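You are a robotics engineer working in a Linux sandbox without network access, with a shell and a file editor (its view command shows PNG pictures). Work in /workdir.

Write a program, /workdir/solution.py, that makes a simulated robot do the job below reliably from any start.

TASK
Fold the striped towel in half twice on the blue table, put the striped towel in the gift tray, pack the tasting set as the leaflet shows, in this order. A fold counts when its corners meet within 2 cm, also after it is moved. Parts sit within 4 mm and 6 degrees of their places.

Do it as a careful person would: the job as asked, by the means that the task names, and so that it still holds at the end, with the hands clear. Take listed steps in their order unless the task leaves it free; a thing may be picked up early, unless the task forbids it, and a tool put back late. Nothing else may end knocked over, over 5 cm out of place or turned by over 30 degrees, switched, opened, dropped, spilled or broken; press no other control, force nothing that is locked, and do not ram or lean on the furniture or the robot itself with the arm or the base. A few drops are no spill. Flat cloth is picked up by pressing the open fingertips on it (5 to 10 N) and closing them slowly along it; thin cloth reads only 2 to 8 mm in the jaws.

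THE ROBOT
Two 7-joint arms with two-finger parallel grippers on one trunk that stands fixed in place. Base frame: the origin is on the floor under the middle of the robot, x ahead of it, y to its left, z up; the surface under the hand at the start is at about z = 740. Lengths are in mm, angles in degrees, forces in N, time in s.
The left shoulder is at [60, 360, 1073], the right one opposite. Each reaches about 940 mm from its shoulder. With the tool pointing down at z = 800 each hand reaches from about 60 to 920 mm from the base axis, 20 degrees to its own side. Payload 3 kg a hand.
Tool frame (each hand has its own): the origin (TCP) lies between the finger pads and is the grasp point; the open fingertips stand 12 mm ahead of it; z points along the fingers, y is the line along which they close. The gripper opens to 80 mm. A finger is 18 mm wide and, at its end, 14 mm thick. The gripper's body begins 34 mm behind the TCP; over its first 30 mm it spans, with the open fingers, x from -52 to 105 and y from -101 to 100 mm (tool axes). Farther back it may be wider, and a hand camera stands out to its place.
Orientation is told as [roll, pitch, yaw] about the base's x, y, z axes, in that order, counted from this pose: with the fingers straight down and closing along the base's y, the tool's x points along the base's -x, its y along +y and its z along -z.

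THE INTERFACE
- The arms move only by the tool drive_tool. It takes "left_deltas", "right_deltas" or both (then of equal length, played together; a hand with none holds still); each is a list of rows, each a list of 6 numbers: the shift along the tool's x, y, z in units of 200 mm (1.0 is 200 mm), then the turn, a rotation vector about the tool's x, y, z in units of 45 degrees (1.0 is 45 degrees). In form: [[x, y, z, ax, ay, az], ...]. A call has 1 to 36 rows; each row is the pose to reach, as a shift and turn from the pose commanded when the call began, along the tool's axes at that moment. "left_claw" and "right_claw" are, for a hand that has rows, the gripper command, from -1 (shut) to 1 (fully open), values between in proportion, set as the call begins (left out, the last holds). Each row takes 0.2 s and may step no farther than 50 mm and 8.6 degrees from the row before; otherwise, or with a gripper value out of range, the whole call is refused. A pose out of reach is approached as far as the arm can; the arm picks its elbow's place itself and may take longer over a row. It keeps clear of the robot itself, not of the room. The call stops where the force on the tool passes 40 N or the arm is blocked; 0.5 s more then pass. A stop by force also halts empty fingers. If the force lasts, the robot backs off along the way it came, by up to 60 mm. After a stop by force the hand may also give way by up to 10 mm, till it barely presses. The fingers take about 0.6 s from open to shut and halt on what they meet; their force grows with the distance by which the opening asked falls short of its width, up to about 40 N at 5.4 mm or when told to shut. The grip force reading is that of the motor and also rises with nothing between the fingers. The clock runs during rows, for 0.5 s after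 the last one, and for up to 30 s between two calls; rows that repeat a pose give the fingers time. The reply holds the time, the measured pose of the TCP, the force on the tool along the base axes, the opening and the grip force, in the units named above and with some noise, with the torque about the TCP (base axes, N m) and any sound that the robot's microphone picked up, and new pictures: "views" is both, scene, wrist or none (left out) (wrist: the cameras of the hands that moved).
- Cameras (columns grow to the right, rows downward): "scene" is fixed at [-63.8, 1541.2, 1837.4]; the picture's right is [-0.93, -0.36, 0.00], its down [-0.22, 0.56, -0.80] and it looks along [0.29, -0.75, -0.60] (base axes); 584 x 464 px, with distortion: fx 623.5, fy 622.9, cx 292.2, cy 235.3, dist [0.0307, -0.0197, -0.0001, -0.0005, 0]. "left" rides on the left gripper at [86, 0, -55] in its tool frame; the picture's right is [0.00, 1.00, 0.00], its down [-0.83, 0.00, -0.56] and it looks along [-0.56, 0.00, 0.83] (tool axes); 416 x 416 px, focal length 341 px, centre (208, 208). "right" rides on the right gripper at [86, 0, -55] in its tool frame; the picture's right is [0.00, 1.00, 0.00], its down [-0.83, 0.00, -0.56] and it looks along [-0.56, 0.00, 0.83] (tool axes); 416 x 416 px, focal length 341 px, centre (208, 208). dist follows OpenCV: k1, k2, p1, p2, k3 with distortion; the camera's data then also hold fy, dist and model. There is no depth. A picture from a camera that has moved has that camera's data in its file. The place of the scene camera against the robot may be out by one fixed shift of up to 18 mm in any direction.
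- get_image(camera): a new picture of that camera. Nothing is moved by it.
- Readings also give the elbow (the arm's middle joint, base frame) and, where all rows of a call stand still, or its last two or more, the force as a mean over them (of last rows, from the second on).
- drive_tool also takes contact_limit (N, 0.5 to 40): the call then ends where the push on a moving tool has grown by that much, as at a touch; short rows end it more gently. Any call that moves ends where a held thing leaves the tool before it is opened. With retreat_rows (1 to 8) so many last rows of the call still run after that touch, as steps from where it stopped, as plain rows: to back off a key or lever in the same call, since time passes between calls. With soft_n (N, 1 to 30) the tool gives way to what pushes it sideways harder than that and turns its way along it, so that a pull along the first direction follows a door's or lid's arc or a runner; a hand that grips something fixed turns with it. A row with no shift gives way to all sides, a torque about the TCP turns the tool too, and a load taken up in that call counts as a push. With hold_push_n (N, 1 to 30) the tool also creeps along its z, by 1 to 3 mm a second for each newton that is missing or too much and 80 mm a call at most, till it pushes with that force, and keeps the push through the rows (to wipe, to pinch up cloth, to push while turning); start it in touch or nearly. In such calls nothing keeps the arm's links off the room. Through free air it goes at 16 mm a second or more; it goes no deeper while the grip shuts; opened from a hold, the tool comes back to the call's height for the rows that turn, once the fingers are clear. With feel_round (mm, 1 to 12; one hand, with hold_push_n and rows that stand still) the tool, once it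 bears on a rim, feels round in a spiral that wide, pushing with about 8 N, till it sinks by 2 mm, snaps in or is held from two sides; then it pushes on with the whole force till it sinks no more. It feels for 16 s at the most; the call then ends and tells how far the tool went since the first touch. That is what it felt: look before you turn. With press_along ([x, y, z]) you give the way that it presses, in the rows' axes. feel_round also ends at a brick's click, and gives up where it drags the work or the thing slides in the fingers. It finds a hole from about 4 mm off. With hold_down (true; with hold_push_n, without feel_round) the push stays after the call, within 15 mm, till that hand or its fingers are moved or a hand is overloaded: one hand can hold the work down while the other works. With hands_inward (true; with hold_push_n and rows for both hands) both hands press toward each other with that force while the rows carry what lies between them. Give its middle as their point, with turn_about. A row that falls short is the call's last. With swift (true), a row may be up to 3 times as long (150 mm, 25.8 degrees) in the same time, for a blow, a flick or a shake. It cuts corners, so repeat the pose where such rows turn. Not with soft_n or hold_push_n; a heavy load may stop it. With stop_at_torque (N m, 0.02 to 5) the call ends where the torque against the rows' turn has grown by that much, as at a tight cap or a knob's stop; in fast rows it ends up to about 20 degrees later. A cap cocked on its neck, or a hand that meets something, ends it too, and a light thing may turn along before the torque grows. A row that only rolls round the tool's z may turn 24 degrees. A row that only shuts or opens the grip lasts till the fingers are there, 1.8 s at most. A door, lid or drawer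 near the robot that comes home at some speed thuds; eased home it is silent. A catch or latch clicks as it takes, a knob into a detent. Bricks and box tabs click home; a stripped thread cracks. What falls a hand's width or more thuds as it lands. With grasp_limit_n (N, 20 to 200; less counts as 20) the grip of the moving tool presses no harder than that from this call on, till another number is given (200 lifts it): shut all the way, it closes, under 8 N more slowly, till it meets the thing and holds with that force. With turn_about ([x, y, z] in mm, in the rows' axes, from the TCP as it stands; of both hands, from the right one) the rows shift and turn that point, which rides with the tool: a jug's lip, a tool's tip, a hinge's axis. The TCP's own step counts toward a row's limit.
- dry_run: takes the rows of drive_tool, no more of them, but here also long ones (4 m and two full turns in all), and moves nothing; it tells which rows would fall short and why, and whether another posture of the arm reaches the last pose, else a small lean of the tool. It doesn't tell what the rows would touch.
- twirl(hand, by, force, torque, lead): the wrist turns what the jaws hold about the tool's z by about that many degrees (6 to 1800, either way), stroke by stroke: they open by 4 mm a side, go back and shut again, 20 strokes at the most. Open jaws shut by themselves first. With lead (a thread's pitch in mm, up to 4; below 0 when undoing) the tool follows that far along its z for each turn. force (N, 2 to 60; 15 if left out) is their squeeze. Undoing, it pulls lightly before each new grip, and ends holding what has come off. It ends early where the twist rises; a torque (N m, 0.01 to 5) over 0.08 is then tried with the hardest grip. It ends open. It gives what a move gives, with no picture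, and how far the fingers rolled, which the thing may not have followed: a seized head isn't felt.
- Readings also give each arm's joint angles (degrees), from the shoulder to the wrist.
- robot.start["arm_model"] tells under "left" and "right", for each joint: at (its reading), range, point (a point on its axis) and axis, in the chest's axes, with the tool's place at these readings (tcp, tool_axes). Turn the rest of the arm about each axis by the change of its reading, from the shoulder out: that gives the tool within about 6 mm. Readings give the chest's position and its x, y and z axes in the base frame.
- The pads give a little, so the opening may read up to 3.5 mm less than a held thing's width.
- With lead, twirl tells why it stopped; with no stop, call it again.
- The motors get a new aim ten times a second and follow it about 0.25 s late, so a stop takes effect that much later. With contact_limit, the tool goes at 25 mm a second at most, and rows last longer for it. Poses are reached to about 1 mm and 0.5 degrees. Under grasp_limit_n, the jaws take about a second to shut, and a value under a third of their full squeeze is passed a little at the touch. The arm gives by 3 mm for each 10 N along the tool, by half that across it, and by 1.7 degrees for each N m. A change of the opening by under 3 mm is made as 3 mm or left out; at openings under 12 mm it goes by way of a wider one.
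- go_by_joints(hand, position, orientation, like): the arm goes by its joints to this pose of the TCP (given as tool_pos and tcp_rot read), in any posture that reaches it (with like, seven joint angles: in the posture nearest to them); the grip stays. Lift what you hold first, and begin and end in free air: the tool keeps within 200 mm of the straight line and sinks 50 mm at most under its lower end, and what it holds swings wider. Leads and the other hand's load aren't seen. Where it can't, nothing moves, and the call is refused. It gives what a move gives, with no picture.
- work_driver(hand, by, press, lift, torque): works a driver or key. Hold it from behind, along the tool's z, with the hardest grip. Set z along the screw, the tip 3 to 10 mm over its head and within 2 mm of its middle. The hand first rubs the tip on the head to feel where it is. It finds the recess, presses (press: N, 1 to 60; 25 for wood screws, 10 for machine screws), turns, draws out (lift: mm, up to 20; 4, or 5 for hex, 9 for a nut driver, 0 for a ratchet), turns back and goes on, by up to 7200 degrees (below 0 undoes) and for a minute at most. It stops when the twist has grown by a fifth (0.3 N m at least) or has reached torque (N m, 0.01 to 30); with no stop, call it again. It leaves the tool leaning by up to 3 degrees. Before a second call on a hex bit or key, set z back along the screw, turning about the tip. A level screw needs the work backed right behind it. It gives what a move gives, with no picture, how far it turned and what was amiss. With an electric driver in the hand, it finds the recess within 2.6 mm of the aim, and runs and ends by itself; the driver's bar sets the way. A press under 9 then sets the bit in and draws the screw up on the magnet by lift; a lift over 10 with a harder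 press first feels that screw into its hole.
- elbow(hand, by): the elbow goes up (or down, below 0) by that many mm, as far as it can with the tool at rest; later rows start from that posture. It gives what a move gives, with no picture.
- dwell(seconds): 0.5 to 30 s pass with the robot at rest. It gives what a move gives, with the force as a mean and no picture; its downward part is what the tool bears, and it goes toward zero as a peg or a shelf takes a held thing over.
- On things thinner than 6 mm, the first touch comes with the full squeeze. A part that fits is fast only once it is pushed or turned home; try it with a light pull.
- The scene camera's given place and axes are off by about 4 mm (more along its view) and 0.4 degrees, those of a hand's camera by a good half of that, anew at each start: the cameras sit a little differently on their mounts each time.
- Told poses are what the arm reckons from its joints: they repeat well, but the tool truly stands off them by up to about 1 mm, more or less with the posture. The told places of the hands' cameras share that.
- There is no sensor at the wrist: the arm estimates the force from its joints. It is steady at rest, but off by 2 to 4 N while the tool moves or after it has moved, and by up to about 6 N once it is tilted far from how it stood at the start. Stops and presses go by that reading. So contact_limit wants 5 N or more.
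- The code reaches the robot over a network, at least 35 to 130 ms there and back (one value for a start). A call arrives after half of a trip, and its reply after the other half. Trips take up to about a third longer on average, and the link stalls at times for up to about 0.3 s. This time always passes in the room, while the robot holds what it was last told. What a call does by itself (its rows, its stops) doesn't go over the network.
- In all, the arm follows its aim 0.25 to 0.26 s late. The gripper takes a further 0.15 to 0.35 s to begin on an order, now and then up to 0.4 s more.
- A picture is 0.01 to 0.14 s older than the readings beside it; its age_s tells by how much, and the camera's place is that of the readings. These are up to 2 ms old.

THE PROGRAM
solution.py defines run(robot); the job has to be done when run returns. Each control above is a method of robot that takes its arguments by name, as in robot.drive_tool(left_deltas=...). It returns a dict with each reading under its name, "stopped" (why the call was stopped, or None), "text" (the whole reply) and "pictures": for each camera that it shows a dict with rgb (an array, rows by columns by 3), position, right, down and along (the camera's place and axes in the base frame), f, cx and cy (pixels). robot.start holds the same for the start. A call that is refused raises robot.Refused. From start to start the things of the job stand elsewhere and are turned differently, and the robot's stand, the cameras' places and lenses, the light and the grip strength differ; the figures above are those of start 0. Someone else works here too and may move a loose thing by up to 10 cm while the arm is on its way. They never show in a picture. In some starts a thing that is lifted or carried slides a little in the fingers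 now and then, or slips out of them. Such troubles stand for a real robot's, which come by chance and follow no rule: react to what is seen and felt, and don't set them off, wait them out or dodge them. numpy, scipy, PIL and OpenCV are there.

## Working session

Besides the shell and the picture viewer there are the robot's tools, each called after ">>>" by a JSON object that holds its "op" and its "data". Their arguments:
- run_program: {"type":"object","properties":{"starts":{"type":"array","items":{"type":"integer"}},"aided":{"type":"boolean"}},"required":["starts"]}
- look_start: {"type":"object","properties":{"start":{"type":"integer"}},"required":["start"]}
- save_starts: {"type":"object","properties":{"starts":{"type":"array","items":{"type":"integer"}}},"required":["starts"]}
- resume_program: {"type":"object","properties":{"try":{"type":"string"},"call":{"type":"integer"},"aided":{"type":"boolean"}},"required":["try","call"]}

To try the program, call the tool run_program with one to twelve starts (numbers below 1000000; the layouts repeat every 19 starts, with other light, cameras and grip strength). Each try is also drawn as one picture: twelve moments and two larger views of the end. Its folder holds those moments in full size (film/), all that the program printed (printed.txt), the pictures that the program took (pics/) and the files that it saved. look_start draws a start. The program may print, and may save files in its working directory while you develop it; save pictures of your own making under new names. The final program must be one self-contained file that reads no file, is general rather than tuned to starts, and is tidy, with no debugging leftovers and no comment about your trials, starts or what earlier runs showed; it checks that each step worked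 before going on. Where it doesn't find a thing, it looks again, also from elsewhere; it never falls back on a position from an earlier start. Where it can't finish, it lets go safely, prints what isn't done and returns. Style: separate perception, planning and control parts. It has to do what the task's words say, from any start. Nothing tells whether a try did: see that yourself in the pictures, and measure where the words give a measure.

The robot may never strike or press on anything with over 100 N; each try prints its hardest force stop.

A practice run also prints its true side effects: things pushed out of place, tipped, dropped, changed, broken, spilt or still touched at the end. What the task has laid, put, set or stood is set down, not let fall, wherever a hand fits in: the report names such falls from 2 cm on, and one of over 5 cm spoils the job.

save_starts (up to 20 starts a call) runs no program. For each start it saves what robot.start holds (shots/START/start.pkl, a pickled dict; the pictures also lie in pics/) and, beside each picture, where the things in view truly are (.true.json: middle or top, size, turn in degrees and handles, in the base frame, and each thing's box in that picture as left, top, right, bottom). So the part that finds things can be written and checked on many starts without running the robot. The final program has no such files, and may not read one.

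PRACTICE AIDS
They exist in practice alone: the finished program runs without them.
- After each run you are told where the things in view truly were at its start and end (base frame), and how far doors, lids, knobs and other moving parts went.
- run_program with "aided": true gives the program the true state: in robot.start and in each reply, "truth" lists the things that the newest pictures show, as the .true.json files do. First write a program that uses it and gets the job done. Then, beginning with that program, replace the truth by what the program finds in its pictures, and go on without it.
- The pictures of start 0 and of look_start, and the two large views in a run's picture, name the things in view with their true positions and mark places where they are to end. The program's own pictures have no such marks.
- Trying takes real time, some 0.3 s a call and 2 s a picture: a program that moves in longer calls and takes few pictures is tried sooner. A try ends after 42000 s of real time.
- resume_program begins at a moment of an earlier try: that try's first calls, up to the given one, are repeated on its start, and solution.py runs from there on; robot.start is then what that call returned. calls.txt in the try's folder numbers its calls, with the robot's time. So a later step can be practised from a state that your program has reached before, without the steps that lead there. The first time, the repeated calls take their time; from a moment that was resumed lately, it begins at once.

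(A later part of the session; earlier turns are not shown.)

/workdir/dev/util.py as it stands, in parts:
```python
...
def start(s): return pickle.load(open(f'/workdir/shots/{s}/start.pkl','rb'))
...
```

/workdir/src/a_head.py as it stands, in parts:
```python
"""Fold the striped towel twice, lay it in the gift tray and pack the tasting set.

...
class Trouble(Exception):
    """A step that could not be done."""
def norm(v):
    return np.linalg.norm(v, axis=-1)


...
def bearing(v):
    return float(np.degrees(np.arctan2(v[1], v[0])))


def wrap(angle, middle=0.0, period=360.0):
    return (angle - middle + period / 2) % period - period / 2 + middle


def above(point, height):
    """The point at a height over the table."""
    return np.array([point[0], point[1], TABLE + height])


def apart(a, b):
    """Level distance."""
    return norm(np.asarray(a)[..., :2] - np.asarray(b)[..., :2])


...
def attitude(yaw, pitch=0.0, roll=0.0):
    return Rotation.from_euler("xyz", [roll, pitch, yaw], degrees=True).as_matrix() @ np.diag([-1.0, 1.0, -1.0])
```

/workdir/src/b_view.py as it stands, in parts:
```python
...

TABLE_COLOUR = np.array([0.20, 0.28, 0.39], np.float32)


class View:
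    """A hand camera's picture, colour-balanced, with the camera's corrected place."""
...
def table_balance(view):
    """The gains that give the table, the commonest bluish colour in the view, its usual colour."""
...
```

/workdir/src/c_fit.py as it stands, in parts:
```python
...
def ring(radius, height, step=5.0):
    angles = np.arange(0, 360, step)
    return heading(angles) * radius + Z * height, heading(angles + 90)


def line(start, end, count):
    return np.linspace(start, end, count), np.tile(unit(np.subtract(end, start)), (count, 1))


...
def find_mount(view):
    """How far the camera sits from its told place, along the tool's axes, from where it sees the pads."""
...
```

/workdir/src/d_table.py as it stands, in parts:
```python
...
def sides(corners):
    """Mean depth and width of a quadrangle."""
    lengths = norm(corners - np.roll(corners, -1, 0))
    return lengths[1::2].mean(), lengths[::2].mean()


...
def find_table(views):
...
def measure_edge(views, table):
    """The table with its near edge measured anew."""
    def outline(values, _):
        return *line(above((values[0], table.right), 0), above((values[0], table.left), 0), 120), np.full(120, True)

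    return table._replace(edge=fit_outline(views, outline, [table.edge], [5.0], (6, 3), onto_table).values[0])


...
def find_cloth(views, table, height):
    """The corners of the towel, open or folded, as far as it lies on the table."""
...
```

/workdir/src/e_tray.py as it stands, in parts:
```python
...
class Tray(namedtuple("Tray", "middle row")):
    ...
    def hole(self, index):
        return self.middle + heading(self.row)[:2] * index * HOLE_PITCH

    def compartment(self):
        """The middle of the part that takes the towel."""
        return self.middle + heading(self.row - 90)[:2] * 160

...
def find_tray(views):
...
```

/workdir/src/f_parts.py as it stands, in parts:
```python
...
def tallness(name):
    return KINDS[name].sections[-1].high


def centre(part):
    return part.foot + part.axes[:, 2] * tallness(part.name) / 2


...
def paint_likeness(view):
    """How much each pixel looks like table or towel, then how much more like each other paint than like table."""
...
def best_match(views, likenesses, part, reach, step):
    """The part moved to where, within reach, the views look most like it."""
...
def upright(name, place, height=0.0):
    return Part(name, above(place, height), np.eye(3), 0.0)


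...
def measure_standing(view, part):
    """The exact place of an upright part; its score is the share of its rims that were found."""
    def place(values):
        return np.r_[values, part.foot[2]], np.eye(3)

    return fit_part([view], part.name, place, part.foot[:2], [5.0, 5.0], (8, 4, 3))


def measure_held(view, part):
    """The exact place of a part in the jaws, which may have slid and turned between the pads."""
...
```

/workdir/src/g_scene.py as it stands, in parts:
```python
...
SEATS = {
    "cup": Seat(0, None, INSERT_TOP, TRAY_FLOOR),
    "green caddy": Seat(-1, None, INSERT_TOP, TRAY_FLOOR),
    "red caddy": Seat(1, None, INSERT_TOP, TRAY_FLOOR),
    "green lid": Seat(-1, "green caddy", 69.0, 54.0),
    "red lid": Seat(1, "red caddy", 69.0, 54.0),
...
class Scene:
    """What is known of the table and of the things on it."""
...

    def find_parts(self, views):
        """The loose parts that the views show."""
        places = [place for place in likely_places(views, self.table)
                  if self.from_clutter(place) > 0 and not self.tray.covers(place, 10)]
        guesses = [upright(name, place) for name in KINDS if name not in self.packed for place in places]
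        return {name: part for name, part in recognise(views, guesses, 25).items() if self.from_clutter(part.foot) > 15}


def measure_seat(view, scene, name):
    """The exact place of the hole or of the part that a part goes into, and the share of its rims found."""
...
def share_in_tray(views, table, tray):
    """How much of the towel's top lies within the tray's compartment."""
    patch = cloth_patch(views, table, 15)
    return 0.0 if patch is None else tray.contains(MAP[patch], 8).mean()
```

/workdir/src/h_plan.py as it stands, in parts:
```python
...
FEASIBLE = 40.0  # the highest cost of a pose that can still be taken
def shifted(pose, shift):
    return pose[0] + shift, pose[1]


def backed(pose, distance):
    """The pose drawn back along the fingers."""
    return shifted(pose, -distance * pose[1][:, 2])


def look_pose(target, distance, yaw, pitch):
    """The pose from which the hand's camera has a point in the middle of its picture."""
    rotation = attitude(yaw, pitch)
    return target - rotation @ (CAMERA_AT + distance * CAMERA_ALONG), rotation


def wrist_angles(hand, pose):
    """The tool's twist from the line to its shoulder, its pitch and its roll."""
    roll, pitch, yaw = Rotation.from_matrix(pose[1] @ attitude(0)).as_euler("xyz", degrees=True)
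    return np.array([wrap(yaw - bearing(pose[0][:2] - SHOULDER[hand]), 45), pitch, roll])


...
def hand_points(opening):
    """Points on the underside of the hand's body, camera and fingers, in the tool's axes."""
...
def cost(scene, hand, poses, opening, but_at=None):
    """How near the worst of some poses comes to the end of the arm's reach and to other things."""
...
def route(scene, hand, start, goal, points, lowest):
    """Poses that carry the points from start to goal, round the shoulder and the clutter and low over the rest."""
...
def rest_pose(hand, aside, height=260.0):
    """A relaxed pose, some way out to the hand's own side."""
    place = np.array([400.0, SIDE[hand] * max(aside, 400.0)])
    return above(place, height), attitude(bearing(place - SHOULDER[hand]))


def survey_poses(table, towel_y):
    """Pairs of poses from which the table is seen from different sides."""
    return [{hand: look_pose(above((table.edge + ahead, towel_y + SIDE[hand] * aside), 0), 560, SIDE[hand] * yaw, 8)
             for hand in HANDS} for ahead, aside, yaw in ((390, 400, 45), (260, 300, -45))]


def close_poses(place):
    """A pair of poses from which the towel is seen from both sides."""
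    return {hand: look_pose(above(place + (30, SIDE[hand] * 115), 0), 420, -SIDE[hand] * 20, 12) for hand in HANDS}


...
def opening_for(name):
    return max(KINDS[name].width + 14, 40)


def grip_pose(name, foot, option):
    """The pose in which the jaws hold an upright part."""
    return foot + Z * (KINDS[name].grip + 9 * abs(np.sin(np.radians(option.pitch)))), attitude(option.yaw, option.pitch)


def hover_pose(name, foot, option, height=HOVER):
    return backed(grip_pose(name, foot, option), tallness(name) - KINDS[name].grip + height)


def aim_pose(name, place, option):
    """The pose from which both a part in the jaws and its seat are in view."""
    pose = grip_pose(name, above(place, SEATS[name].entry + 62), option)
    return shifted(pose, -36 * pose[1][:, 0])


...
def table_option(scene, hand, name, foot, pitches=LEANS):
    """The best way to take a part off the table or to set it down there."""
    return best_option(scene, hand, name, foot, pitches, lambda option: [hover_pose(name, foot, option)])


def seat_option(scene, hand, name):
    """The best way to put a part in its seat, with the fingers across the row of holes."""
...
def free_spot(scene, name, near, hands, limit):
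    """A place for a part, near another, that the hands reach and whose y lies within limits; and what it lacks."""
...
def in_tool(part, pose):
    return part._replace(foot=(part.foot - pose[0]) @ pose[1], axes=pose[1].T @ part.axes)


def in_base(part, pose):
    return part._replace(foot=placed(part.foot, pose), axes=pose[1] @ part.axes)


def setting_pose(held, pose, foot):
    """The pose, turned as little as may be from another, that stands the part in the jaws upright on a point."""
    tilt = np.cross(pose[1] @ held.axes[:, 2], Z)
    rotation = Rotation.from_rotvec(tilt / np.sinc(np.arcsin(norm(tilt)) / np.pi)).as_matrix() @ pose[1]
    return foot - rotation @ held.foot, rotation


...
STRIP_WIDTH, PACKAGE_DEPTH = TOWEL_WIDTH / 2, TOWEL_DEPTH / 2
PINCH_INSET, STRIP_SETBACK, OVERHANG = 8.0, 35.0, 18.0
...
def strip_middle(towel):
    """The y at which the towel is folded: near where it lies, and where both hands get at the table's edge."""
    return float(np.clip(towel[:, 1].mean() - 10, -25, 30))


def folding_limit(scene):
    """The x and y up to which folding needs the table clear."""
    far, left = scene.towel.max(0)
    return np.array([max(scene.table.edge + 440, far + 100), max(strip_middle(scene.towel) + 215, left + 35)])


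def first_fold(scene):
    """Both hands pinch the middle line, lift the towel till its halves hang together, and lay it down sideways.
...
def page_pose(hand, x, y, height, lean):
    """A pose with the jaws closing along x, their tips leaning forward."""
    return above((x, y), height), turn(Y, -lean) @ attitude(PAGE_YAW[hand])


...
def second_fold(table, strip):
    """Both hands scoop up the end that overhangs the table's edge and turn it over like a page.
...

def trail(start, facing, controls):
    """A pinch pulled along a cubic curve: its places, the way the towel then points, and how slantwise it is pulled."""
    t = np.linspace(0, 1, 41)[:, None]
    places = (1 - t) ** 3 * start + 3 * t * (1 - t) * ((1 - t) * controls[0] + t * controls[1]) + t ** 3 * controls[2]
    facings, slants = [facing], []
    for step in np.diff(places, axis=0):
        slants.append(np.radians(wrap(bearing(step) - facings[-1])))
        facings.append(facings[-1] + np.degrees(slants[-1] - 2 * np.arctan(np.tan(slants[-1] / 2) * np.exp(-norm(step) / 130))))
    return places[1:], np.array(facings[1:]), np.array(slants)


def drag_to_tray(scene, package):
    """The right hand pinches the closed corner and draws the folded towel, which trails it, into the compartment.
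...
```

```bash
cd /workdir; grep -E "SHORT|out of reach|over" runs/020_start13/log.txt | cut -c1-330 | head -12; grep -h SHORT runs/020_start*/log.txt | cut -c1-300 | head -12
```

```text
 over [795.0, -593.0, 810.0] [ 796.7 -591.8  760. ] (69, 0)
 over [825.0, -533.0, 811.0] [ 820.  -531.1  760. ] (69, 0)
 over [772.0, -654.0, 798.0] [ 773.4 -652.5  760. ] (69, 0)
 over [820.0, -531.0, 824.0] [ 820.  -531.1  760. ] (69, 0)
SHORT ['right hand out of reach, approached as far as the arm can: row 1 (row 1: joint 1 at its end (1 is at the shoulder); short by 14.0 mm and 0.0 degrees)'] [([792.2, -605.3, 891.7], [-163, -85, 92, 58, 85, 89, -111])]
 over [792.0, -606.0, 886.0] [ 773.4 -652.5  760. ] (69, 0)
SHORT ['right hand out of reach, approached as far as the arm can: row 4 (row 4: joint 1 at its end (1 is at the shoulder); short by 6.0 mm and 0.0 degrees)'] [([789.6, -610.3, 878.5], [-163, -87, 92, 59, 86, 89, -112])]
  touch (68) z 138.5 [ 789.6 -610.3] F [1.2, -0.1, 0.1] gap 53.2 | right hand out of reach, approached as far as the arm can: row 4 (row 4: joint 1 at its end (1 is at the shoulder); short by 6.0 mm and 0.0 degrees) right joints allow a turn about the tool's z of: [230.0, -90.0] stops so far: 2, the hardest at 40 N
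  feel z 82.9 [ 789.4 -608.5] F [2.0, 0.3, 2.0] gap 53.2 | right hand out of reach, approached as far as the arm can: row 3 (row 3: joint 1 at its end (1 is at the shoulder); short by 0.0 mm and 0.0 degrees) right joints allow a turn about the tool's z of: [230.0, -90.0] stops so far: 2, the hardest at 40 N
SHORT ['right hand out of reach, approached as far as the arm can: row 4 (row 4: joint 1 at its end (1 is at the shoulder); short by 9.0 mm and 0.0 degrees)'] [([789.7, -609.2, 904.0], [-163, -85, 91, 58, 84, 90, -112])]
SHORT ['right hand out of reach, approached as far as the arm can: row 1 (row 1: joint 1 at its end (1 is at the shoulder); short by 11.0 mm and 0.0 degrees)'] [([787.7, -613.1, 895.5], [-163, -85, 92, 59, 85, 89, -112])]
SHORT ['right hand out of reach, approached as far as the arm can: row 3 (row 3: joint 1 at its end (1 is at the shoulder); short by 4.0 mm and 0.0 degrees)'] [([785.9, -616.2, 885.1], [-163, -87, 91, 59, 87, 90, -113])]
SHORT ["right hand out of reach, approached as far as the arm can: row 3 (row 3: the arm would meet the robot's body; short by 27.0 mm and 3.0 degrees)"] [([351.1, -376.2, 955.1], [-142, 60, 124, 173, -56, 56, 26])]
SHORT ["right hand out of reach, approached as far as the arm can: row 25 (row 25: the arm would meet the robot's body; short by 13.0 mm and 5.0 degrees)"] [([278.8, -307.9, 900.7], [65, -61, -66, 173, -57, 75, -155])]
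SHORT ["right hand out of reach, approached as far as the arm can: row 1 (row 1: the arm would meet the robot's body; short by 8.0 mm and 2.0 degrees)"] [([287.8, -305.3, 891.8], [67, -57, -67, 172, -58, 71, -158])]
SHORT ['right hand out of reach, approached as far as the arm can: row 9 (row 9: joint 2, 7 at its end (1 is at the shoulder); short by 5.0 mm and 4.0 degrees)'] [([352.7, -329.4, 950.4], [84, -98, -70, 161, -74, 113, -208])]
SHORT ['right hand out of reach, approached as far as the arm can: row 10 (row 10: joint 2, 7 at its end (1 is at the shoulder); short by 12.0 mm and 8.0 degrees)'] [([412.6, -275.5, 954.4], [95, -98, -74, 152, -79, 104, -209])]
SHORT ['right hand out of reach, approached as far as the arm can: row 1 (row 1: joint 1 at its end (1 is at the shoulder); short by 14.0 mm and 0.0 degrees)'] [([792.2, -605.3, 891.7], [-163, -85, 92, 58, 85, 89, -111])]
SHORT ['right hand out of reach, approached as far as the arm can: row 4 (row 4: joint 1 at its end (1 is at the shoulder); short by 6.0 mm and 0.0 degrees)'] [([789.6, -610.3, 878.5], [-163, -87, 92, 59, 86, 89, -112])]
SHORT ['right hand out of reach, approached as far as the arm can: row 4 (row 4: joint 1 at its end (1 is at the shoulder); short by 9.0 mm and 0.0 degrees)'] [([789.7, -609.2, 904.0], [-163, -85, 91, 58, 84, 90, -112])]
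SHORT ['right hand out of reach, approached as far as the arm can: row 1 (row 1: joint 1 at its end (1 is at the shoulder); short by 11.0 mm and 0.0 degrees)'] [([787.7, -613.1, 895.5], [-163, -85, 92, 59, 85, 89, -112])]
SHORT ['right hand out of reach, approached as far as the arm can: row 3 (row 3: joint 1 at its end (1 is at the shoulder); short by 4.0 mm and 0.0 degrees)'] [([785.9, -616.2, 885.1], [-163, -87, 91, 59, 87, 90, -113])]
SHORT ['right hand out of reach, approached as far as the arm can: row 1 (row 1: joint 1 at its end (1 is at the shoulder); short by 40.0 mm and 0.0 degrees)'] [([786.3, -615.3, 894.9], [-163, -86, 92, 59, 85, 90, -113])]
SHORT ['right hand out of reach, approached as far as the arm can: row 1 (row 1: joint 1 at its end (1 is at the shoulder); short by 4.0 mm and 0.0 degrees)'] [([798.0, -592.2, 941.9], [-163, -81, 92, 56, 82, 92, -108])]
```

```bash
cd /workdir; python3 - <<'E'
s=open('src/b_view.py').read()
s=s.replace('''TABLE_COLOUR = np.array([0.20, 0.28, 0.39], np.float32)
''','''TABLE_COLOUR = np.array([0.20, 0.28, 0.39], np.float32)
''')
open('src/b_view.py','w').write(s)
s=open('src/c_fit.py').read()
s+='''

class Camera:
    """A hand's camera, which learns its colour cast and its place on the mount from its own pictures."""

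    def __init__(self):
        self.balance, self.mounts = None, []

    def view(self, picture, tool, gap):
        if self.balance is None:
            self.balance = table_balance(View(picture, tool, gap))
        if 58 < gap < 72 and len(self.mounts) < 9:
            fit = find_mount(View(picture, tool, gap, balance=self.balance))
            self.mounts += [fit.values] * int(fit.support > 0.7)
        return View(picture, tool, gap, np.median(self.mounts or [np.zeros(3)], 0), self.balance)
'''
open('src/c_fit.py','w').write(s)
E
cat > src/i_rig.py <<'E'


# ======================================================================================
# Control
# ======================================================================================

def rotation_vector(start, end):
    return Rotation.from_matrix(start.T @ end).as_rotvec()


def rows_along(paths, step, spin):
    """Poses that lead the hands through their paths together, at most a step and a spin apart."""
    count = max(map(len, paths.values()))
    paths = {hand: path + path[-1:] * (count - len(path)) for hand, path in paths.items()}
    rows = {hand: [] for hand in paths}
    for k in range(count - 1):
        legs = {hand: (path[k + 1][0] - path[k][0], rotation_vector(path[k][1], path[k + 1][1])) for hand, path in paths.items()}
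        pieces = int(np.ceil(max(max(norm(shift) / step, np.degrees(norm(swing)) / spin, 1) for shift, swing in legs.values())))
        for hand, (shift, swing) in legs.items():
            position, rotation = paths[hand][k]
            rows[hand] += [(position + t * shift, rotation @ Rotation.from_rotvec(t * swing).as_matrix())
                           for t in np.arange(1, pieces + 1) / pieces]
    return rows


class Rig:
    """The two hands and their cameras."""

    def __init__(self, robot):
        self.robot, self.readings = robot, robot.start
        self.cameras = {hand: Camera() for hand in HANDS}

    def pose(self, hand):
        roll, pitch, yaw = self.readings[hand + "_tcp_rot"]
        return np.array(self.readings[hand + "_tool_pos"], float), attitude(yaw, pitch, roll)

    def gap(self, hand):
        return self.readings[hand + "_finger_gap"]

    def play(self, rows, jaws=None, **options):
        """One call of the robot, with the jaws' opening in mm; tells why it was stopped, if it was."""
        for hand, poses in rows.items():
            position, rotation = self.pose(hand)
            options[hand + "_deltas"] = [np.r_[(p - position) @ rotation / 200, rotation_vector(rotation, r) * 4 / np.pi].tolist()
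                                         for p, r in poses]
            if jaws is not None:
                options[hand + "_claw"] = float(jaws / 40 - 1)
        self.readings = self.robot.drive_tool(**options)
        return self.readings["stopped"]

    def stay(self, hands, rows=1, **options):
        return self.play({hand: [self.pose(hand)] * rows for hand in hands}, **options)

    def move(self, paths, step=45.0, spin=7.5, **options):
        """Moves hands along paths; tells whether the touch that was felt for came."""
        rows = rows_along({hand: [self.pose(hand), *path] for hand, path in paths.items()}, step, spin)
        for first in range(0, max(map(len, rows.values())), 36):
            batch = {hand: poses[first:first + 36] for hand, poses in rows.items()}
            stopped = self.play(batch, **options)
            if stopped and "as much as was asked" in stopped:
                return True
            if stopped:
                raise Trouble(stopped.split(";")[0])
            if "short by" in self.readings["text"] and any(norm(self.pose(hand)[0] - batch[hand][-1][0]) > 8 for hand in batch):
                raise Trouble("a pose is out of reach")
        return False

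    def shift(self, hands, *shifts, **options):
        """Moves hands through places given from where they are."""
        return self.move({hand: [shifted(self.pose(hand), shift) for shift in shifts] for hand in hands}, **options)

    def feel(self, hand, pose, step=4.0):
        """Goes slowly toward a pose; tells whether something was met."""
        return self.move({hand: [pose]}, step, contact_limit=6)

    def look(self, *hands):
        self.stay(hands, views="wrist")
        return [self.cameras[hand].view(self.readings["pictures"][hand], self.pose(hand), self.gap(hand)) for hand in hands]

    def press_on_cloth(self, hand, pose, opening, push):
        """Sets the open fingertips on the cloth that lies at a pose."""
        self.move({hand: [shifted(pose, Z * 17)]}, 12, jaws=opening)
        self.stay([hand], 5, hold_push_n=push)

    def pinch(self, hand, pose, opening):
        """Gathers the cloth that lies at a pose, a little below the hand, between the fingertips."""
        for push in (6, 8, 10):
            self.press_on_cloth(hand, pose, opening, push)
            if self.stay([hand], jaws=0, grasp_limit_n=30, hold_push_n=push):
                self.stay([hand], 2, jaws=0, grasp_limit_n=30)
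            if self.gap(hand) > 1.5:
                return
            self.move({hand: [self.pose(hand)] * 3 + [shifted(pose, Z * 45)]}, jaws=opening)
        raise Trouble("the towel could not be pinched")

    def is_contorted(self, hand):
        """Whether the elbow has drifted far from the upright plane of the arm."""
        return np.abs(self.readings[hand + "_joint angles"][2:5:2]).max() > 25

    def straighten(self, hand):
        """Brings the arm back to its plain posture, with the tool where it is."""
        _, shoulder, _, elbow, _, wrist, _ = self.readings[hand + "_joint angles"]
        pose = self.pose(hand)
        like = [bearing(pose[0][:2] - SHOULDER[hand]), -abs(shoulder), 0, elbow, 0, wrist, -wrist_angles(hand, pose)[0]]
        self.readings = self.robot.go_by_joints(hand=hand, position=pose[0].tolist(),
                                                orientation=list(self.readings[hand + "_tcp_rot"]), like=[*map(float, like)])
E
cat > src/j_job.py <<'E'


# ======================================================================================
# The job
# ======================================================================================

class Worker:
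    """Gets the hands about the table and finds out what is on it."""

    def __init__(self, robot):
        self.rig, self.scene, self.held = Rig(robot), None, {}

    def way(self, hand, goal):
        points, lowest = hand_points(70), 110
        if hand in self.held:
            part = self.held[hand]
            points, lowest = np.vstack([points, part.foot + ring(PART_RADIUS, 0, 45)[0] @ part.axes.T]), 0
        return route(self.scene, hand, self.rig.pose(hand), goal, points, lowest)

    def go(self, goals, **options):
        self.rig.move({hand: self.way(hand, goal) for hand, goal in goals.items()}, **options)

    def rest(self, hand, aside=0.0):
        """Takes an empty hand out of the way."""
        contorted = self.rig.is_contorted(hand)
        self.go({hand: rest_pose(hand, aside, 340 if contorted else 240)})
        if contorted:
            self.rig.straighten(hand)

    def travel(self, hand, goal, **options):
        """Takes one hand anywhere; the other makes room first."""
        if self.rig.is_contorted(hand) and hand not in self.held:
            self.rest(hand)
        other, way = OTHER[hand], self.way(hand, goal)
        aside = max(SIDE[other] * position[1] for position, _ in way) + 330
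        if SIDE[other] * self.rig.pose(other)[0][1] < aside:
            self.rest(other, aside + 25)
        self.rig.move({hand: way}, **options)

    def look_from(self, poses):
        """Views from a pair of poses that are high enough to be reached in a straight line."""
        self.rig.move({hand: [pose] for hand, pose in poses.items()}, jaws=64)
        return self.rig.look(*HANDS)

    def survey(self):
        views = []
        for ahead, aside in ((520, 295), (650, 200), (600, 450)):
            views += self.look_from({hand: look_pose(above((ahead, SIDE[hand] * aside), 0), 600, 0, 26) for hand in HANDS})
            table = find_table(views)
            towel = table and find_cloth(views, table, 2)
            if towel is not None:
                break
        else:
            raise Trouble("the table and the towel were not found")
        for poses in survey_poses(table, strip_middle(towel)):
            views += self.look_from(poses)
        table, tray = find_table(views), find_tray(views)
        if tray is None:
            views += self.look_from(survey_poses(table, strip_middle(towel) - 150)[0])
            tray = find_tray(views)
        if tray is None:
            raise Trouble("the tray was not found")
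        self.scene = Scene(views, table, tray, towel)
        self.scene.loose = self.scene.find_parts(views)

    def watch(self, target, distance, twists):
        """Views of a point, from several sides, by the nearer hand."""
        hand, views = min(HANDS, key=lambda each: apart(target, SHOULDER[each])), []
        for twist in twists:
            self.travel(hand, watch_pose(self.scene, hand, target, distance, twist), jaws=64)
            views += self.rig.look(hand)
        return views

    def find(self, name, near=None):
        """Where a loose part is; if that is not known, it is looked for near a place, then all over the table."""
        scene = self.scene
        places = [] if near is None else [near]
        places += [(scene.table.edge + ahead, y) for y, ahead in ((350, 180), (350, 450), (0, 250), (-400, 250))]
        for place in places:
            if name not in scene.loose:
                scene.update(scene.find_parts(self.watch(above(place, 20), 450, (-25, 45))))
        if name not in scene.loose:
            raise Trouble(f"the {name} was not found")
        return scene.loose[name]


class Packer(Worker):
    """Handles the parts of the tasting set."""

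    NUDGES = ((0, 0), (0, 0), (0.9, 0), (-0.9, 0), (0, 0.9), (0, -0.9))

    def confirm(self, hand, part):
        """The exact place of a part below the hand, if it is still about there."""
        view, = self.rig.look(hand)
        rough = best_match([view], [paint_likeness(view)], part, 15, 3.0)
        exact = measure_standing(view, rough)
        if rough.score < 0.25 or exact.score < 0.5:
            raise Trouble(f"the {part.name} is not where it should be")
        return exact

    def pick(self, name, option):
        rig, hand = self.rig, option.hand
        self.travel(hand, hover_pose(name, self.scene.loose[name].foot, option), jaws=opening_for(name))
        part = self.confirm(hand, self.scene.loose.pop(name))
        rig.move({hand: [hover_pose(name, part.foot, option, 24)]}, 30)
        part = self.confirm(hand, part)
        pose = grip_pose(name, part.foot, option)
        rig.move({hand: [hover_pose(name, part.foot, option, 18)]})
        if rig.feel(hand, pose, 5) and norm(rig.pose(hand)[0] - pose[0]) > 4:
            raise Trouble(f"the fingers met something at the {name}")
        rig.stay([hand], jaws=0, grasp_limit_n=25)
        if abs(rig.gap(hand) - KINDS[name].width + 1) > 3.5:
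            raise Trouble(f"the jaws missed the {name}")
        held = in_tool(part, rig.pose(hand))
        self.held[hand] = held._replace(foot=held.foot - Y * (held.foot + held.axes[:, 2] * KINDS[name].grip)[1])

    def measure_grip(self, hand, view):
        """Checks how the part sits in the jaws."""
        held = self.held[hand]
        if self.rig.gap(hand) < KINDS[held.name].width - 6:
            raise Trouble(f"the {held.name} has slipped out")
        part = measure_held(view, in_base(held, view.tool))
        self.held[hand] = in_tool(part, view.tool)
        return self.held[hand]

    def release(self, hand, rise):
        name = self.held.pop(hand).name
        self.rig.stay([hand], jaws=KINDS[name].width + 10)
        self.rig.move({hand: [backed(self.rig.pose(hand), rise)]}, 25)

    def set_down(self, hand, spot):
        rig, name = self.rig, self.held[hand].name
        option = table_option(self.scene, hand, name, spot, [wrist_angles(hand, rig.pose(hand))[1]])
        self.travel(hand, grip_pose(name, spot + Z * 14, option))
        held = self.measure_grip(hand, *rig.look(hand))
        rig.feel(hand, setting_pose(held, rig.pose(hand), spot - Z * 5))
        self.scene.loose[name] = upright(name, in_base(held, rig.pose(hand)).foot)
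        self.release(hand, 50)

    def move_part(self, name, hands, limits):
        """Stands a part on a free spot whose y lies within limits and that some hands reach."""
        foot, plans = self.scene.loose[name].foot, []
        for hand in HANDS:
            option = table_option(self.scene, hand, name, foot)
            spot, lack = free_spot(self.scene, name, foot, {hand, *hands}, limits)
            plans.append((option.cost + lack + max(-SIDE[hand] * foot[1] - 100, 0) / 5, option, spot))
        _, option, spot = min(plans, key=lambda plan: plan[0])
        self.pick(name, option)
        self.set_down(option.hand, spot)

    def insert(self, option):
        """Lowers the part in the jaws into its seat, aiming anew whenever it catches; gives the seat's place."""
        rig, scene, hand = self.rig, self.scene, option.hand
        name = self.held[hand].name
        seat = SEATS[name]
        for nudge in self.NUDGES:
            self.travel(hand, aim_pose(name, scene.tray.hole(seat.hole), option))
            view, = rig.look(hand)
            held, target = self.measure_grip(hand, view), measure_seat(view, scene, name)
            if target.support < 0.5:
                raise Trouble(f"the seat of the {name} is not where it should be")
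            scene.move_tray(target.values - scene.tray.hole(seat.hole))
            over = setting_pose(held, view.tool, above(target.values, seat.entry + 4) + view.tool[1][:, :2] @ nudge)
            rig.move({hand: [shifted(over, Z * 56), over]}, 30)
            rig.move({hand: [over]})
            rig.feel(hand, shifted(over, Z * (seat.home - seat.entry - 8)), 2.5)
            height = in_base(held, rig.pose(hand)).foot[2] - TABLE
            if height < 0.6 * seat.home + 0.4 * seat.entry:
                return target.values
        raise Trouble(f"the {name} does not go in")

    def press_home(self, hand, name, place):
        """Presses a caddy's lid down with the fingertips till it snaps on."""
        rig = self.rig
        home = (above(place, SEATS[name].home + tallness(name) + 12), rig.pose(hand)[1])
        rig.move({hand: [shifted(home, Z * 16)] * 3}, jaws=20)
        rig.feel(hand, shifted(home, -Z * 3))
        if rig.pose(hand)[0][2] > home[0][2] + 5:
            raise Trouble(f"the {name} lies askew")
        for push in (12, 30):
            rig.stay([hand], 8, hold_push_n=push)
            if "snap" in rig.readings["text"]:
                break
        rig.shift([hand], Z * 30)

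    def pack(self, name):
        """Packs a part, or else brings it within reach of the hand that can."""
        scene, foot = self.scene, self.scene.loose[name].foot
        seatings = sorted(seat_option(scene, hand, name) for hand in HANDS)
        for seating in seatings:
            grip = table_option(scene, seating.hand, name, foot, [seating.pitch])
            if grip.cost < FEASIBLE / 2 and seating.cost < seatings[0].cost + FEASIBLE / 2 and SIDE[grip.hand] * foot[1] > -170:
                break
        else:
            hand = seatings[0].hand
            return self.move_part(name, [hand], sorted(SIDE[hand] * np.array([-120, 600])))
        self.pick(name, grip)
        place = self.insert(seating)
        self.release(grip.hand, 30)
        if SEATS[name].base and "caddy" in SEATS[name].base:
            self.press_home(grip.hand, name, place)
        self.travel(grip.hand, aim_pose(name, place, seating), jaws=64)
        part = self.confirm(grip.hand, upright(name, place, SEATS[name].home))
        if apart(part.foot, place) > 5:
            raise Trouble(f"the {name} is not in its seat")
        scene.packed[name] = part

    def free_hands(self):
        """Sets down whatever is still in the jaws and lifts the open hands."""
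        for hand in HANDS:
            if hand in self.held and self.rig.gap(hand) > 8:
                place = self.rig.pose(hand)[0]
                try:
                    self.set_down(hand, free_spot(self.scene, self.held[hand].name, place, [hand], (-600, 600))[0])
                except Trouble:
                    pass
            self.held.pop(hand, None)
            if self.rig.pose(hand)[0][2] < TABLE + 150:
                self.rig.stay([hand], jaws=70)
                self.rig.move({hand: [backed(self.rig.pose(hand), 60)]}, 25)

    def keep_at(self, name, step, done):
        """Takes a step with a part, finding it again after any trouble, till the aim is reached."""
        near = None
        for _ in range(7):
            part = self.find(name, near)
            if done(part):
                return
            try:
                step(name)
                if name in self.scene.packed:
                    return
            except Trouble as trouble:
                print(f"Trying again: {trouble}.")
                near = min((self.rig.pose(hand)[0] for hand in HANDS), key=lambda position: position[2])
                self.free_hands()
        raise Trouble(f"the {name} could not be handled")

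    def clear_for_folding(self):
        far, left = folding_limit(self.scene)
        for name in SEATS:
            self.keep_at(name, lambda each: self.move_part(each, [], (left + 15, 700)),
                         lambda part: part.foot[0] > far or part.foot[1] > left)

    def pack_set(self):
        for name in SEATS:
            self.keep_at(name, self.pack, lambda part: False)


class Folder(Packer):
    """Handles the towel."""

    def measure_towel(self, place, height, depth, width, slack):
        """The corners of the towel, which should lie near a place and be of a certain size."""
        scene = self.scene
        for _ in range(2):
            for hand, pose in close_poses(place).items():
                self.go({hand: pose}, jaws=64)
            views = self.rig.look(*HANDS)
            scene.table = measure_edge(views, scene.table)
            corners = find_cloth(views, scene.table, height)
            if corners is not None and np.abs(np.subtract(sides(corners), (depth, width))).max() < slack:
                scene.towel = corners
                return corners
            place = place + (40, 0) if corners is None else corners.mean(0)
        raise Trouble("the towel does not lie as it should")

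    def fold_once(self):
        rig, scene = self.rig, self.scene
        self.measure_towel(scene.towel.mean(0), 2, TOWEL_DEPTH, TOWEL_WIDTH, 25)
        plan = first_fold(scene)
        for hand, (pinch, _, _) in plan.items():
            self.go({hand: shifted(pinch, Z * 45)}, jaws=42)
        for hand in HANDS[::-1]:
            rig.pinch(hand, plan[hand][0], 42)
        rig.move({hand: hang + hang[-1:] * 3 for hand, (_, hang, _) in plan.items()}, 25)
        rig.move({hand: lay for hand, (_, _, lay) in plan.items()}, 20)
        rig.stay(HANDS, jaws=40)
        rig.shift(HANDS, (0, -8, 20), Z * 170, step=25)
        middle = np.mean([lay[-1][0][:2] for _, _, lay in plan.values()], 0) + (0, STRIP_WIDTH / 2)
        rig.shift(["left"], (-60, 240, 60))
        self.measure_towel(middle, 4, TOWEL_DEPTH, STRIP_WIDTH, 25)

    def draw_to_edge(self):
        """Slides the strip till its near end overhangs the table's edge."""
        rig, scene = self.rig, self.scene
        for _ in range(3):
            near, far = scene.towel[:2].mean(0), scene.towel[2:].mean(0)
            shift = scene.table.edge - OVERHANG + TOWEL_DEPTH - far[0]
            if abs(shift) < 7:
                return
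            pose = (above(near + (44, 0), 1), attitude(0))
            self.go({"left": shifted(close_poses(scene.towel.mean(0))["left"], Y * 120), "right": shifted(pose, Z * 34)}, jaws=50)
            rig.press_on_cloth("right", pose, 50, 5)
            rig.shift(["right"], X * shift, X * shift, step=6, hold_push_n=5)
            rig.shift(["right"], Z * 60, step=25)
            self.measure_towel(scene.towel.mean(0) + (shift, 0), 4, TOWEL_DEPTH - OVERHANG, STRIP_WIDTH, 30)
        raise Trouble("the towel could not be drawn to the table's edge")

    def fold_again(self):
        rig, scene = self.rig, self.scene
        self.draw_to_edge()
        plan = second_fold(scene.table, scene.towel)
        self.go({hand: shifted(scoop[0], (50, SIDE[hand] * 60, 60)) for hand, (scoop, _, _) in plan.items()}, jaws=80)
        rig.move({hand: scoop[:2] for hand, (scoop, _, _) in plan.items()}, 25)
        rig.move({hand: scoop[2:3] for hand, (scoop, _, _) in plan.items()}, 12)
        rig.move({hand: scoop[3:] for hand, (scoop, _, _) in plan.items()}, 6, 3)
        for opening in plan["left"][1]:
            rig.move({hand: [rig.pose(hand), closing[opening]] for hand, (_, closing, _) in plan.items()}, 9, jaws=opening)
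        if min(map(rig.gap, HANDS)) < 1:
            raise Trouble("the towel's end was missed")
        for stage, step in ((slice(3), 20), (slice(3, 5), 15), (slice(5, 6), 12)):
            rig.move({hand: page[stage] for hand, (_, _, page) in plan.items()}, step)
        rig.stay(HANDS, jaws=24)
        rig.move({hand: page_retreat(hand, rig.pose(hand)) for hand in HANDS}, 15)
        rig.move({hand: [shifted(rig.pose(hand), (0, SIDE[hand] * 70, 60))] for hand in HANDS})
        self.measure_towel(scene.towel[2:].mean(0) - (PACKAGE_DEPTH / 2, 0), 8, PACKAGE_DEPTH, STRIP_WIDTH, 30)

    def lay_in_tray(self):
        rig, scene = self.rig, self.scene
        pinch, path = drag_to_tray(scene, scene.towel)
        self.travel("right", shifted(pinch, Z * 42), jaws=50)
        rig.pinch("right", pinch, 50)
        rig.move({"right": path}, 25)
        rig.stay(["right"], jaws=36)
        rig.shift(["right"], Z * 120)
        views = self.watch(above(scene.tray.middle / 4 + scene.tray.compartment() * 3 / 4, 15), 430, [30])
        scene.tray = find_tray(views) or scene.tray
        if share_in_tray(views, scene.table, scene.tray) < 0.9:
            raise Trouble("the towel does not lie within the tray")


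def run(robot):
    worker = Folder(robot)
    steps = [("look at the table", worker.survey), ("make room for folding", worker.clear_for_folding),
             ("fold the towel", worker.fold_once), ("fold it again", worker.fold_again),
             ("put the towel in the tray", worker.lay_in_tray), ("pack the tasting set", worker.pack_set)]
    try:
        while steps:
            steps[0][1]()
            steps.pop(0)
    except (Trouble, robot.Refused) as trouble:
        print(f"Stopped: {trouble}. Not done: {', '.join(what for what, _ in steps)}.")
    if worker.scene:
        worker.free_hands()
        for hand in HANDS:
            worker.go({hand: rest_pose(hand, 0)})
E
python3 - <<'E'
s=open('/workdir/src/h_plan.py').read()
s=s.replace('''    return {hand: look_pose(above(place + (30, SIDE[hand] * 115), 0), 420, -SIDE[hand] * 20, 12) for hand in HANDS}
''','''    return {hand: look_pose(above(place + (30, SIDE[hand] * 120), 0), 420, -SIDE[hand] * 20, 12) for hand in HANDS}


def watch_pose(scene, hand, target, distance, twist):
    """The easiest pose, near a given twist, from which a point is seen."""
    outward = bearing(target[:2] - SHOULDER[hand])
    poses = [look_pose(target, distance, outward + twist + more, pitch) for pitch in (12, 22, 0, 34, -12, 46) for more in (0, 40, 90)]
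    return min(poses, key=lambda pose: cost(scene, hand, [pose], 64))
''')
s=s.replace('''def trail(start''','''def page_retreat(hand, pose):
    """The path on which the opened jaws leave the laid page."""
    x, y, height = pose[0] - Z * TABLE
    return [page_pose(hand, x + ahead, y, height + up, lean) for ahead, up, lean in ((22, 4, -22), (24, 40, -11), (-40, 150, 0))]


def trail(start''')
open('/workdir/src/h_plan.py','w').write(s)
s=open('/workdir/src/g_scene.py').read()
s=s.replace('''    def find_parts(self, views):''','''    def update(self, found):
        """Takes in newly found loose parts and forgets any that were thought to stand in their places."""
        kept = {name: part for name, part in self.loose.items()
                if all(apart(centre(part), centre(new)) > 38 for new in found.values())}
        self.loose = {**kept, **found}

    def move_tray(self, shift):
        self.tray = self.tray._replace(middle=self.tray.middle + shift)
        self.packed = {name: part._replace(foot=part.foot + (*shift, 0)) for name, part in self.packed.items()}

    def find_parts(self, views):''')
open('/workdir/src/g_scene.py','w').write(s)
E
cat > dev/wrap.py <<'E'


# ---- development logging
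import pickle as _pk, inspect as _in, time as _t, traceback as _tb, builtins as _b
_LOG=open('log.txt','w'); _S=dict(rig=None,shots=[],truth=None,calls=0)
np.set_printoptions(precision=1,suppress=True,linewidth=250,legacy='1.25')
def log(*a):
    r=_S['rig']; _LOG.write('%5.1f #%d '%(r.readings['time'] if r else 0,_S['calls'])+' '.join(str(x) for x in a)+'\n'); _LOG.flush()
def print(*a): log('PRINT',*a); _b.print('t%.0f'%_S['rig'].readings['time'],*a)
def _things():
    t=_S['truth']; return (t['things'] if isinstance(t,dict) else t) or []
def _stack(): return [f.function for f in _in.stack(0)[2:] if f.function not in('w','run','_run','<lambda>','<module>','<dictcomp>','<listcomp>') and not f.function.startswith('_')][:6]
def _fmt(x):
    if isinstance(x,Part): return '%s %s tilt %.1f sc %.2f'%(x.name,x.foot-Z*TABLE*(x.foot[2]>500),np.degrees(np.arccos(min(1,abs(x.axes[2,2])))),x.score)
    if isinstance(x,Option): return '(%s yaw %.0f pitch %.0f cost %.0f)'%(x.hand,x.yaw,x.pitch,x.cost)
    if isinstance(x,Fit): return '%s sup %.2f'%(x.values,x.support)
    if isinstance(x,dict): return '; '.join(_fmt(v) for v in x.values())
    if isinstance(x,np.ndarray): return str(x.round(1).tolist())
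    if isinstance(x,(View,Scene,list,Worker)) or callable(x): return ''
    return str(x)
def _near(p):
    L=[o for o in _things() if 'centre' in o and 'size' in o and o['size'][0]<60]
    if not L: return ''
    o=min(L,key=lambda o:norm(np.array(o['centre'])-centre(p))); return 'TRUE %s d%s tilt %s'%(o['name'],(np.array(o['centre'])-centre(p)).round(1).tolist(),o['tilt'])
def _towel():
    for o in _things():
        if o['name']=='striped towel' and 'own_corners' in o:
            c=np.array(o['own_corners']); return 'TRUE %s pairs %.0f %.0f all %.0f'%(c.astype(int).tolist(),norm(c[0]-c[1]),norm(c[2]-c[3]),max(norm(p-q) for p in c for q in c))
    return ''
def _wrap(owner,name,after=None,before=False):
    f=globals()[name] if owner is None else getattr(owner,name)
    def w(*a,**k):
        if before: log('>',name,*[t for t in map(_fmt,a) if t])
        t0=_t.process_time(); r=f(*a,**k)
        if after: log(' ',name,after(r,*a),'(%.1fs)'%(_t.process_time()-t0) if _t.process_time()-t0>1 else '')
        return r
    if owner is None: globals()[name]=w
    else: setattr(owner,name,w)
_play=Rig.play
def _newplay(s,rows,jaws=None,**o):
    r=_play(s,rows,jaws,**o); R=s.readings; _S['calls']+=1
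    if R.get('truth') is not None: _S['truth']=R['truth']
    extra=[l[:170] for l in R['text'].split('\n') if 'short by' in l or 'heard' in l]
    if (r and 'as much as' not in r) or extra: log('  !',(r or '')[:90],extra,[(R[h+'_tool_pos'],[int(a) for a in R[h+'_joint angles']]) for h in rows],_stack()[:4])
    for c,p in R['pictures'].items():
        _S['shots'].append(dict({k:v for k,v in p.items() if k!='rgb'},png=cv2.imencode('.png',p['rgb'])[1],tag='/'.join(_stack()[2:5]),cam=c,truth=R.get('truth'),tcp=s.pose(c),gap=s.gap(c),call=_S['calls'],time=R['time'],held=dict((h,tuple(v)) for h,v in _S['w'].held.items()),joints=R[c+'_joint angles']))
    if R['pictures'] and len(_S['shots'])%6==0: _pk.dump(_S['shots'],open('shots.pkl','wb'))
    return r
Rig.play=_newplay
_J=lambda s,h:[int(a) for a in s.readings[h+'_joint angles']]
def _str(r,s,h): _S['calls']+=1; return (h,_J(s,h))
_wrap(Rig,'straighten',_str)
_wrap(Rig,'pinch',lambda r,s,h,*a:(h,s.gap(h),_J(s,h)))
_wrap(Rig,'feel',lambda r,s,h,p,*a:'%s z %.1f off %s F %s j35 %s'%(r,s.pose(h)[0][2]-TABLE,_fmt(s.pose(h)[0]-p[0]),s.readings[h+'_wrist_force'],_J(s,h)[2:5:2]))
_wrap(None,'find_cloth',lambda r,*a:r is not None and '%s sides %s %s'%(_fmt(r),np.array(sides(r)),_towel()))
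_wrap(None,'find_tray',lambda r,*a:r)
_wrap(None,'share_in_tray',lambda r,*a:'%.2f %s'%(r,_towel()))
_wrap(None,'measure_seat',lambda r,*a:_fmt(r))
_wrap(None,'measure_held',lambda r,v,p:'%s moved %s %s'%(_fmt(r),_fmt((r.foot-p.foot)@v.tool[1]),_near(r)))
_wrap(Scene,'find_parts',lambda r,*a:'; '.join('%s %s %.2f'%(n,p.foot[:2].round().astype(int),p.score) for n,p in r.items()))
_wrap(Packer,'confirm',lambda r,s,h,p:'%s moved %.1f %s'%(_fmt(r),apart(r.foot,p.foot),_near(r)))
for _n in 'pick set_down insert free_hands'.split(): _wrap(Packer,_n,before=True)
for _n in 'fold_once fold_again lay_in_tray'.split(): _wrap(Folder,_n,before=True)
_wrap(Worker,'survey',lambda r,s:(s.scene.table,[np.median(c.mounts,0) for c in s.rig.cameras.values()],[len(c.mounts) for c in s.rig.cameras.values()]))
_init=Worker.__init__
def _newinit(s,robot): _init(s,robot); _S['rig']=s.rig; _S['w']=s
Worker.__init__=_newinit
_run=run
def run(robot):
    try: _run(robot)
    except Exception: log(_tb.format_exc()); raise
    finally: log('END'); _pk.dump(_S['shots'],open('shots.pkl','wb'))
E
cat > dev/build.sh <<'E'
#!/bin/bash
# build.sh [extra files...]  -> solution.py ; "final" builds without logging
cd /workdir
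if [ "$1" = final ]; then cat src/[a-z]_*.py > solution.py; else cat src/[a-z]_*.py dev/wrap.py "$@" > solution.py; fi
python3 -m pyflakes solution.py 2>/dev/null | grep -v "redefinition\|imported but" ; python3 -c "import ast;ast.parse(open('/workdir/solution.py').read())" && wc -l solution.py
E
chmod +x dev/build.sh
cat > dev/x_survey.py <<'E'
def _run(robot):
    w=Folder(robot); w.survey(); w.measure_towel(w.scene.towel.mean(0),2,TOWEL_DEPTH,TOWEL_WIDTH,25)
E
dev/build.sh dev/x_survey.py
```

```text
1558 solution.py
```

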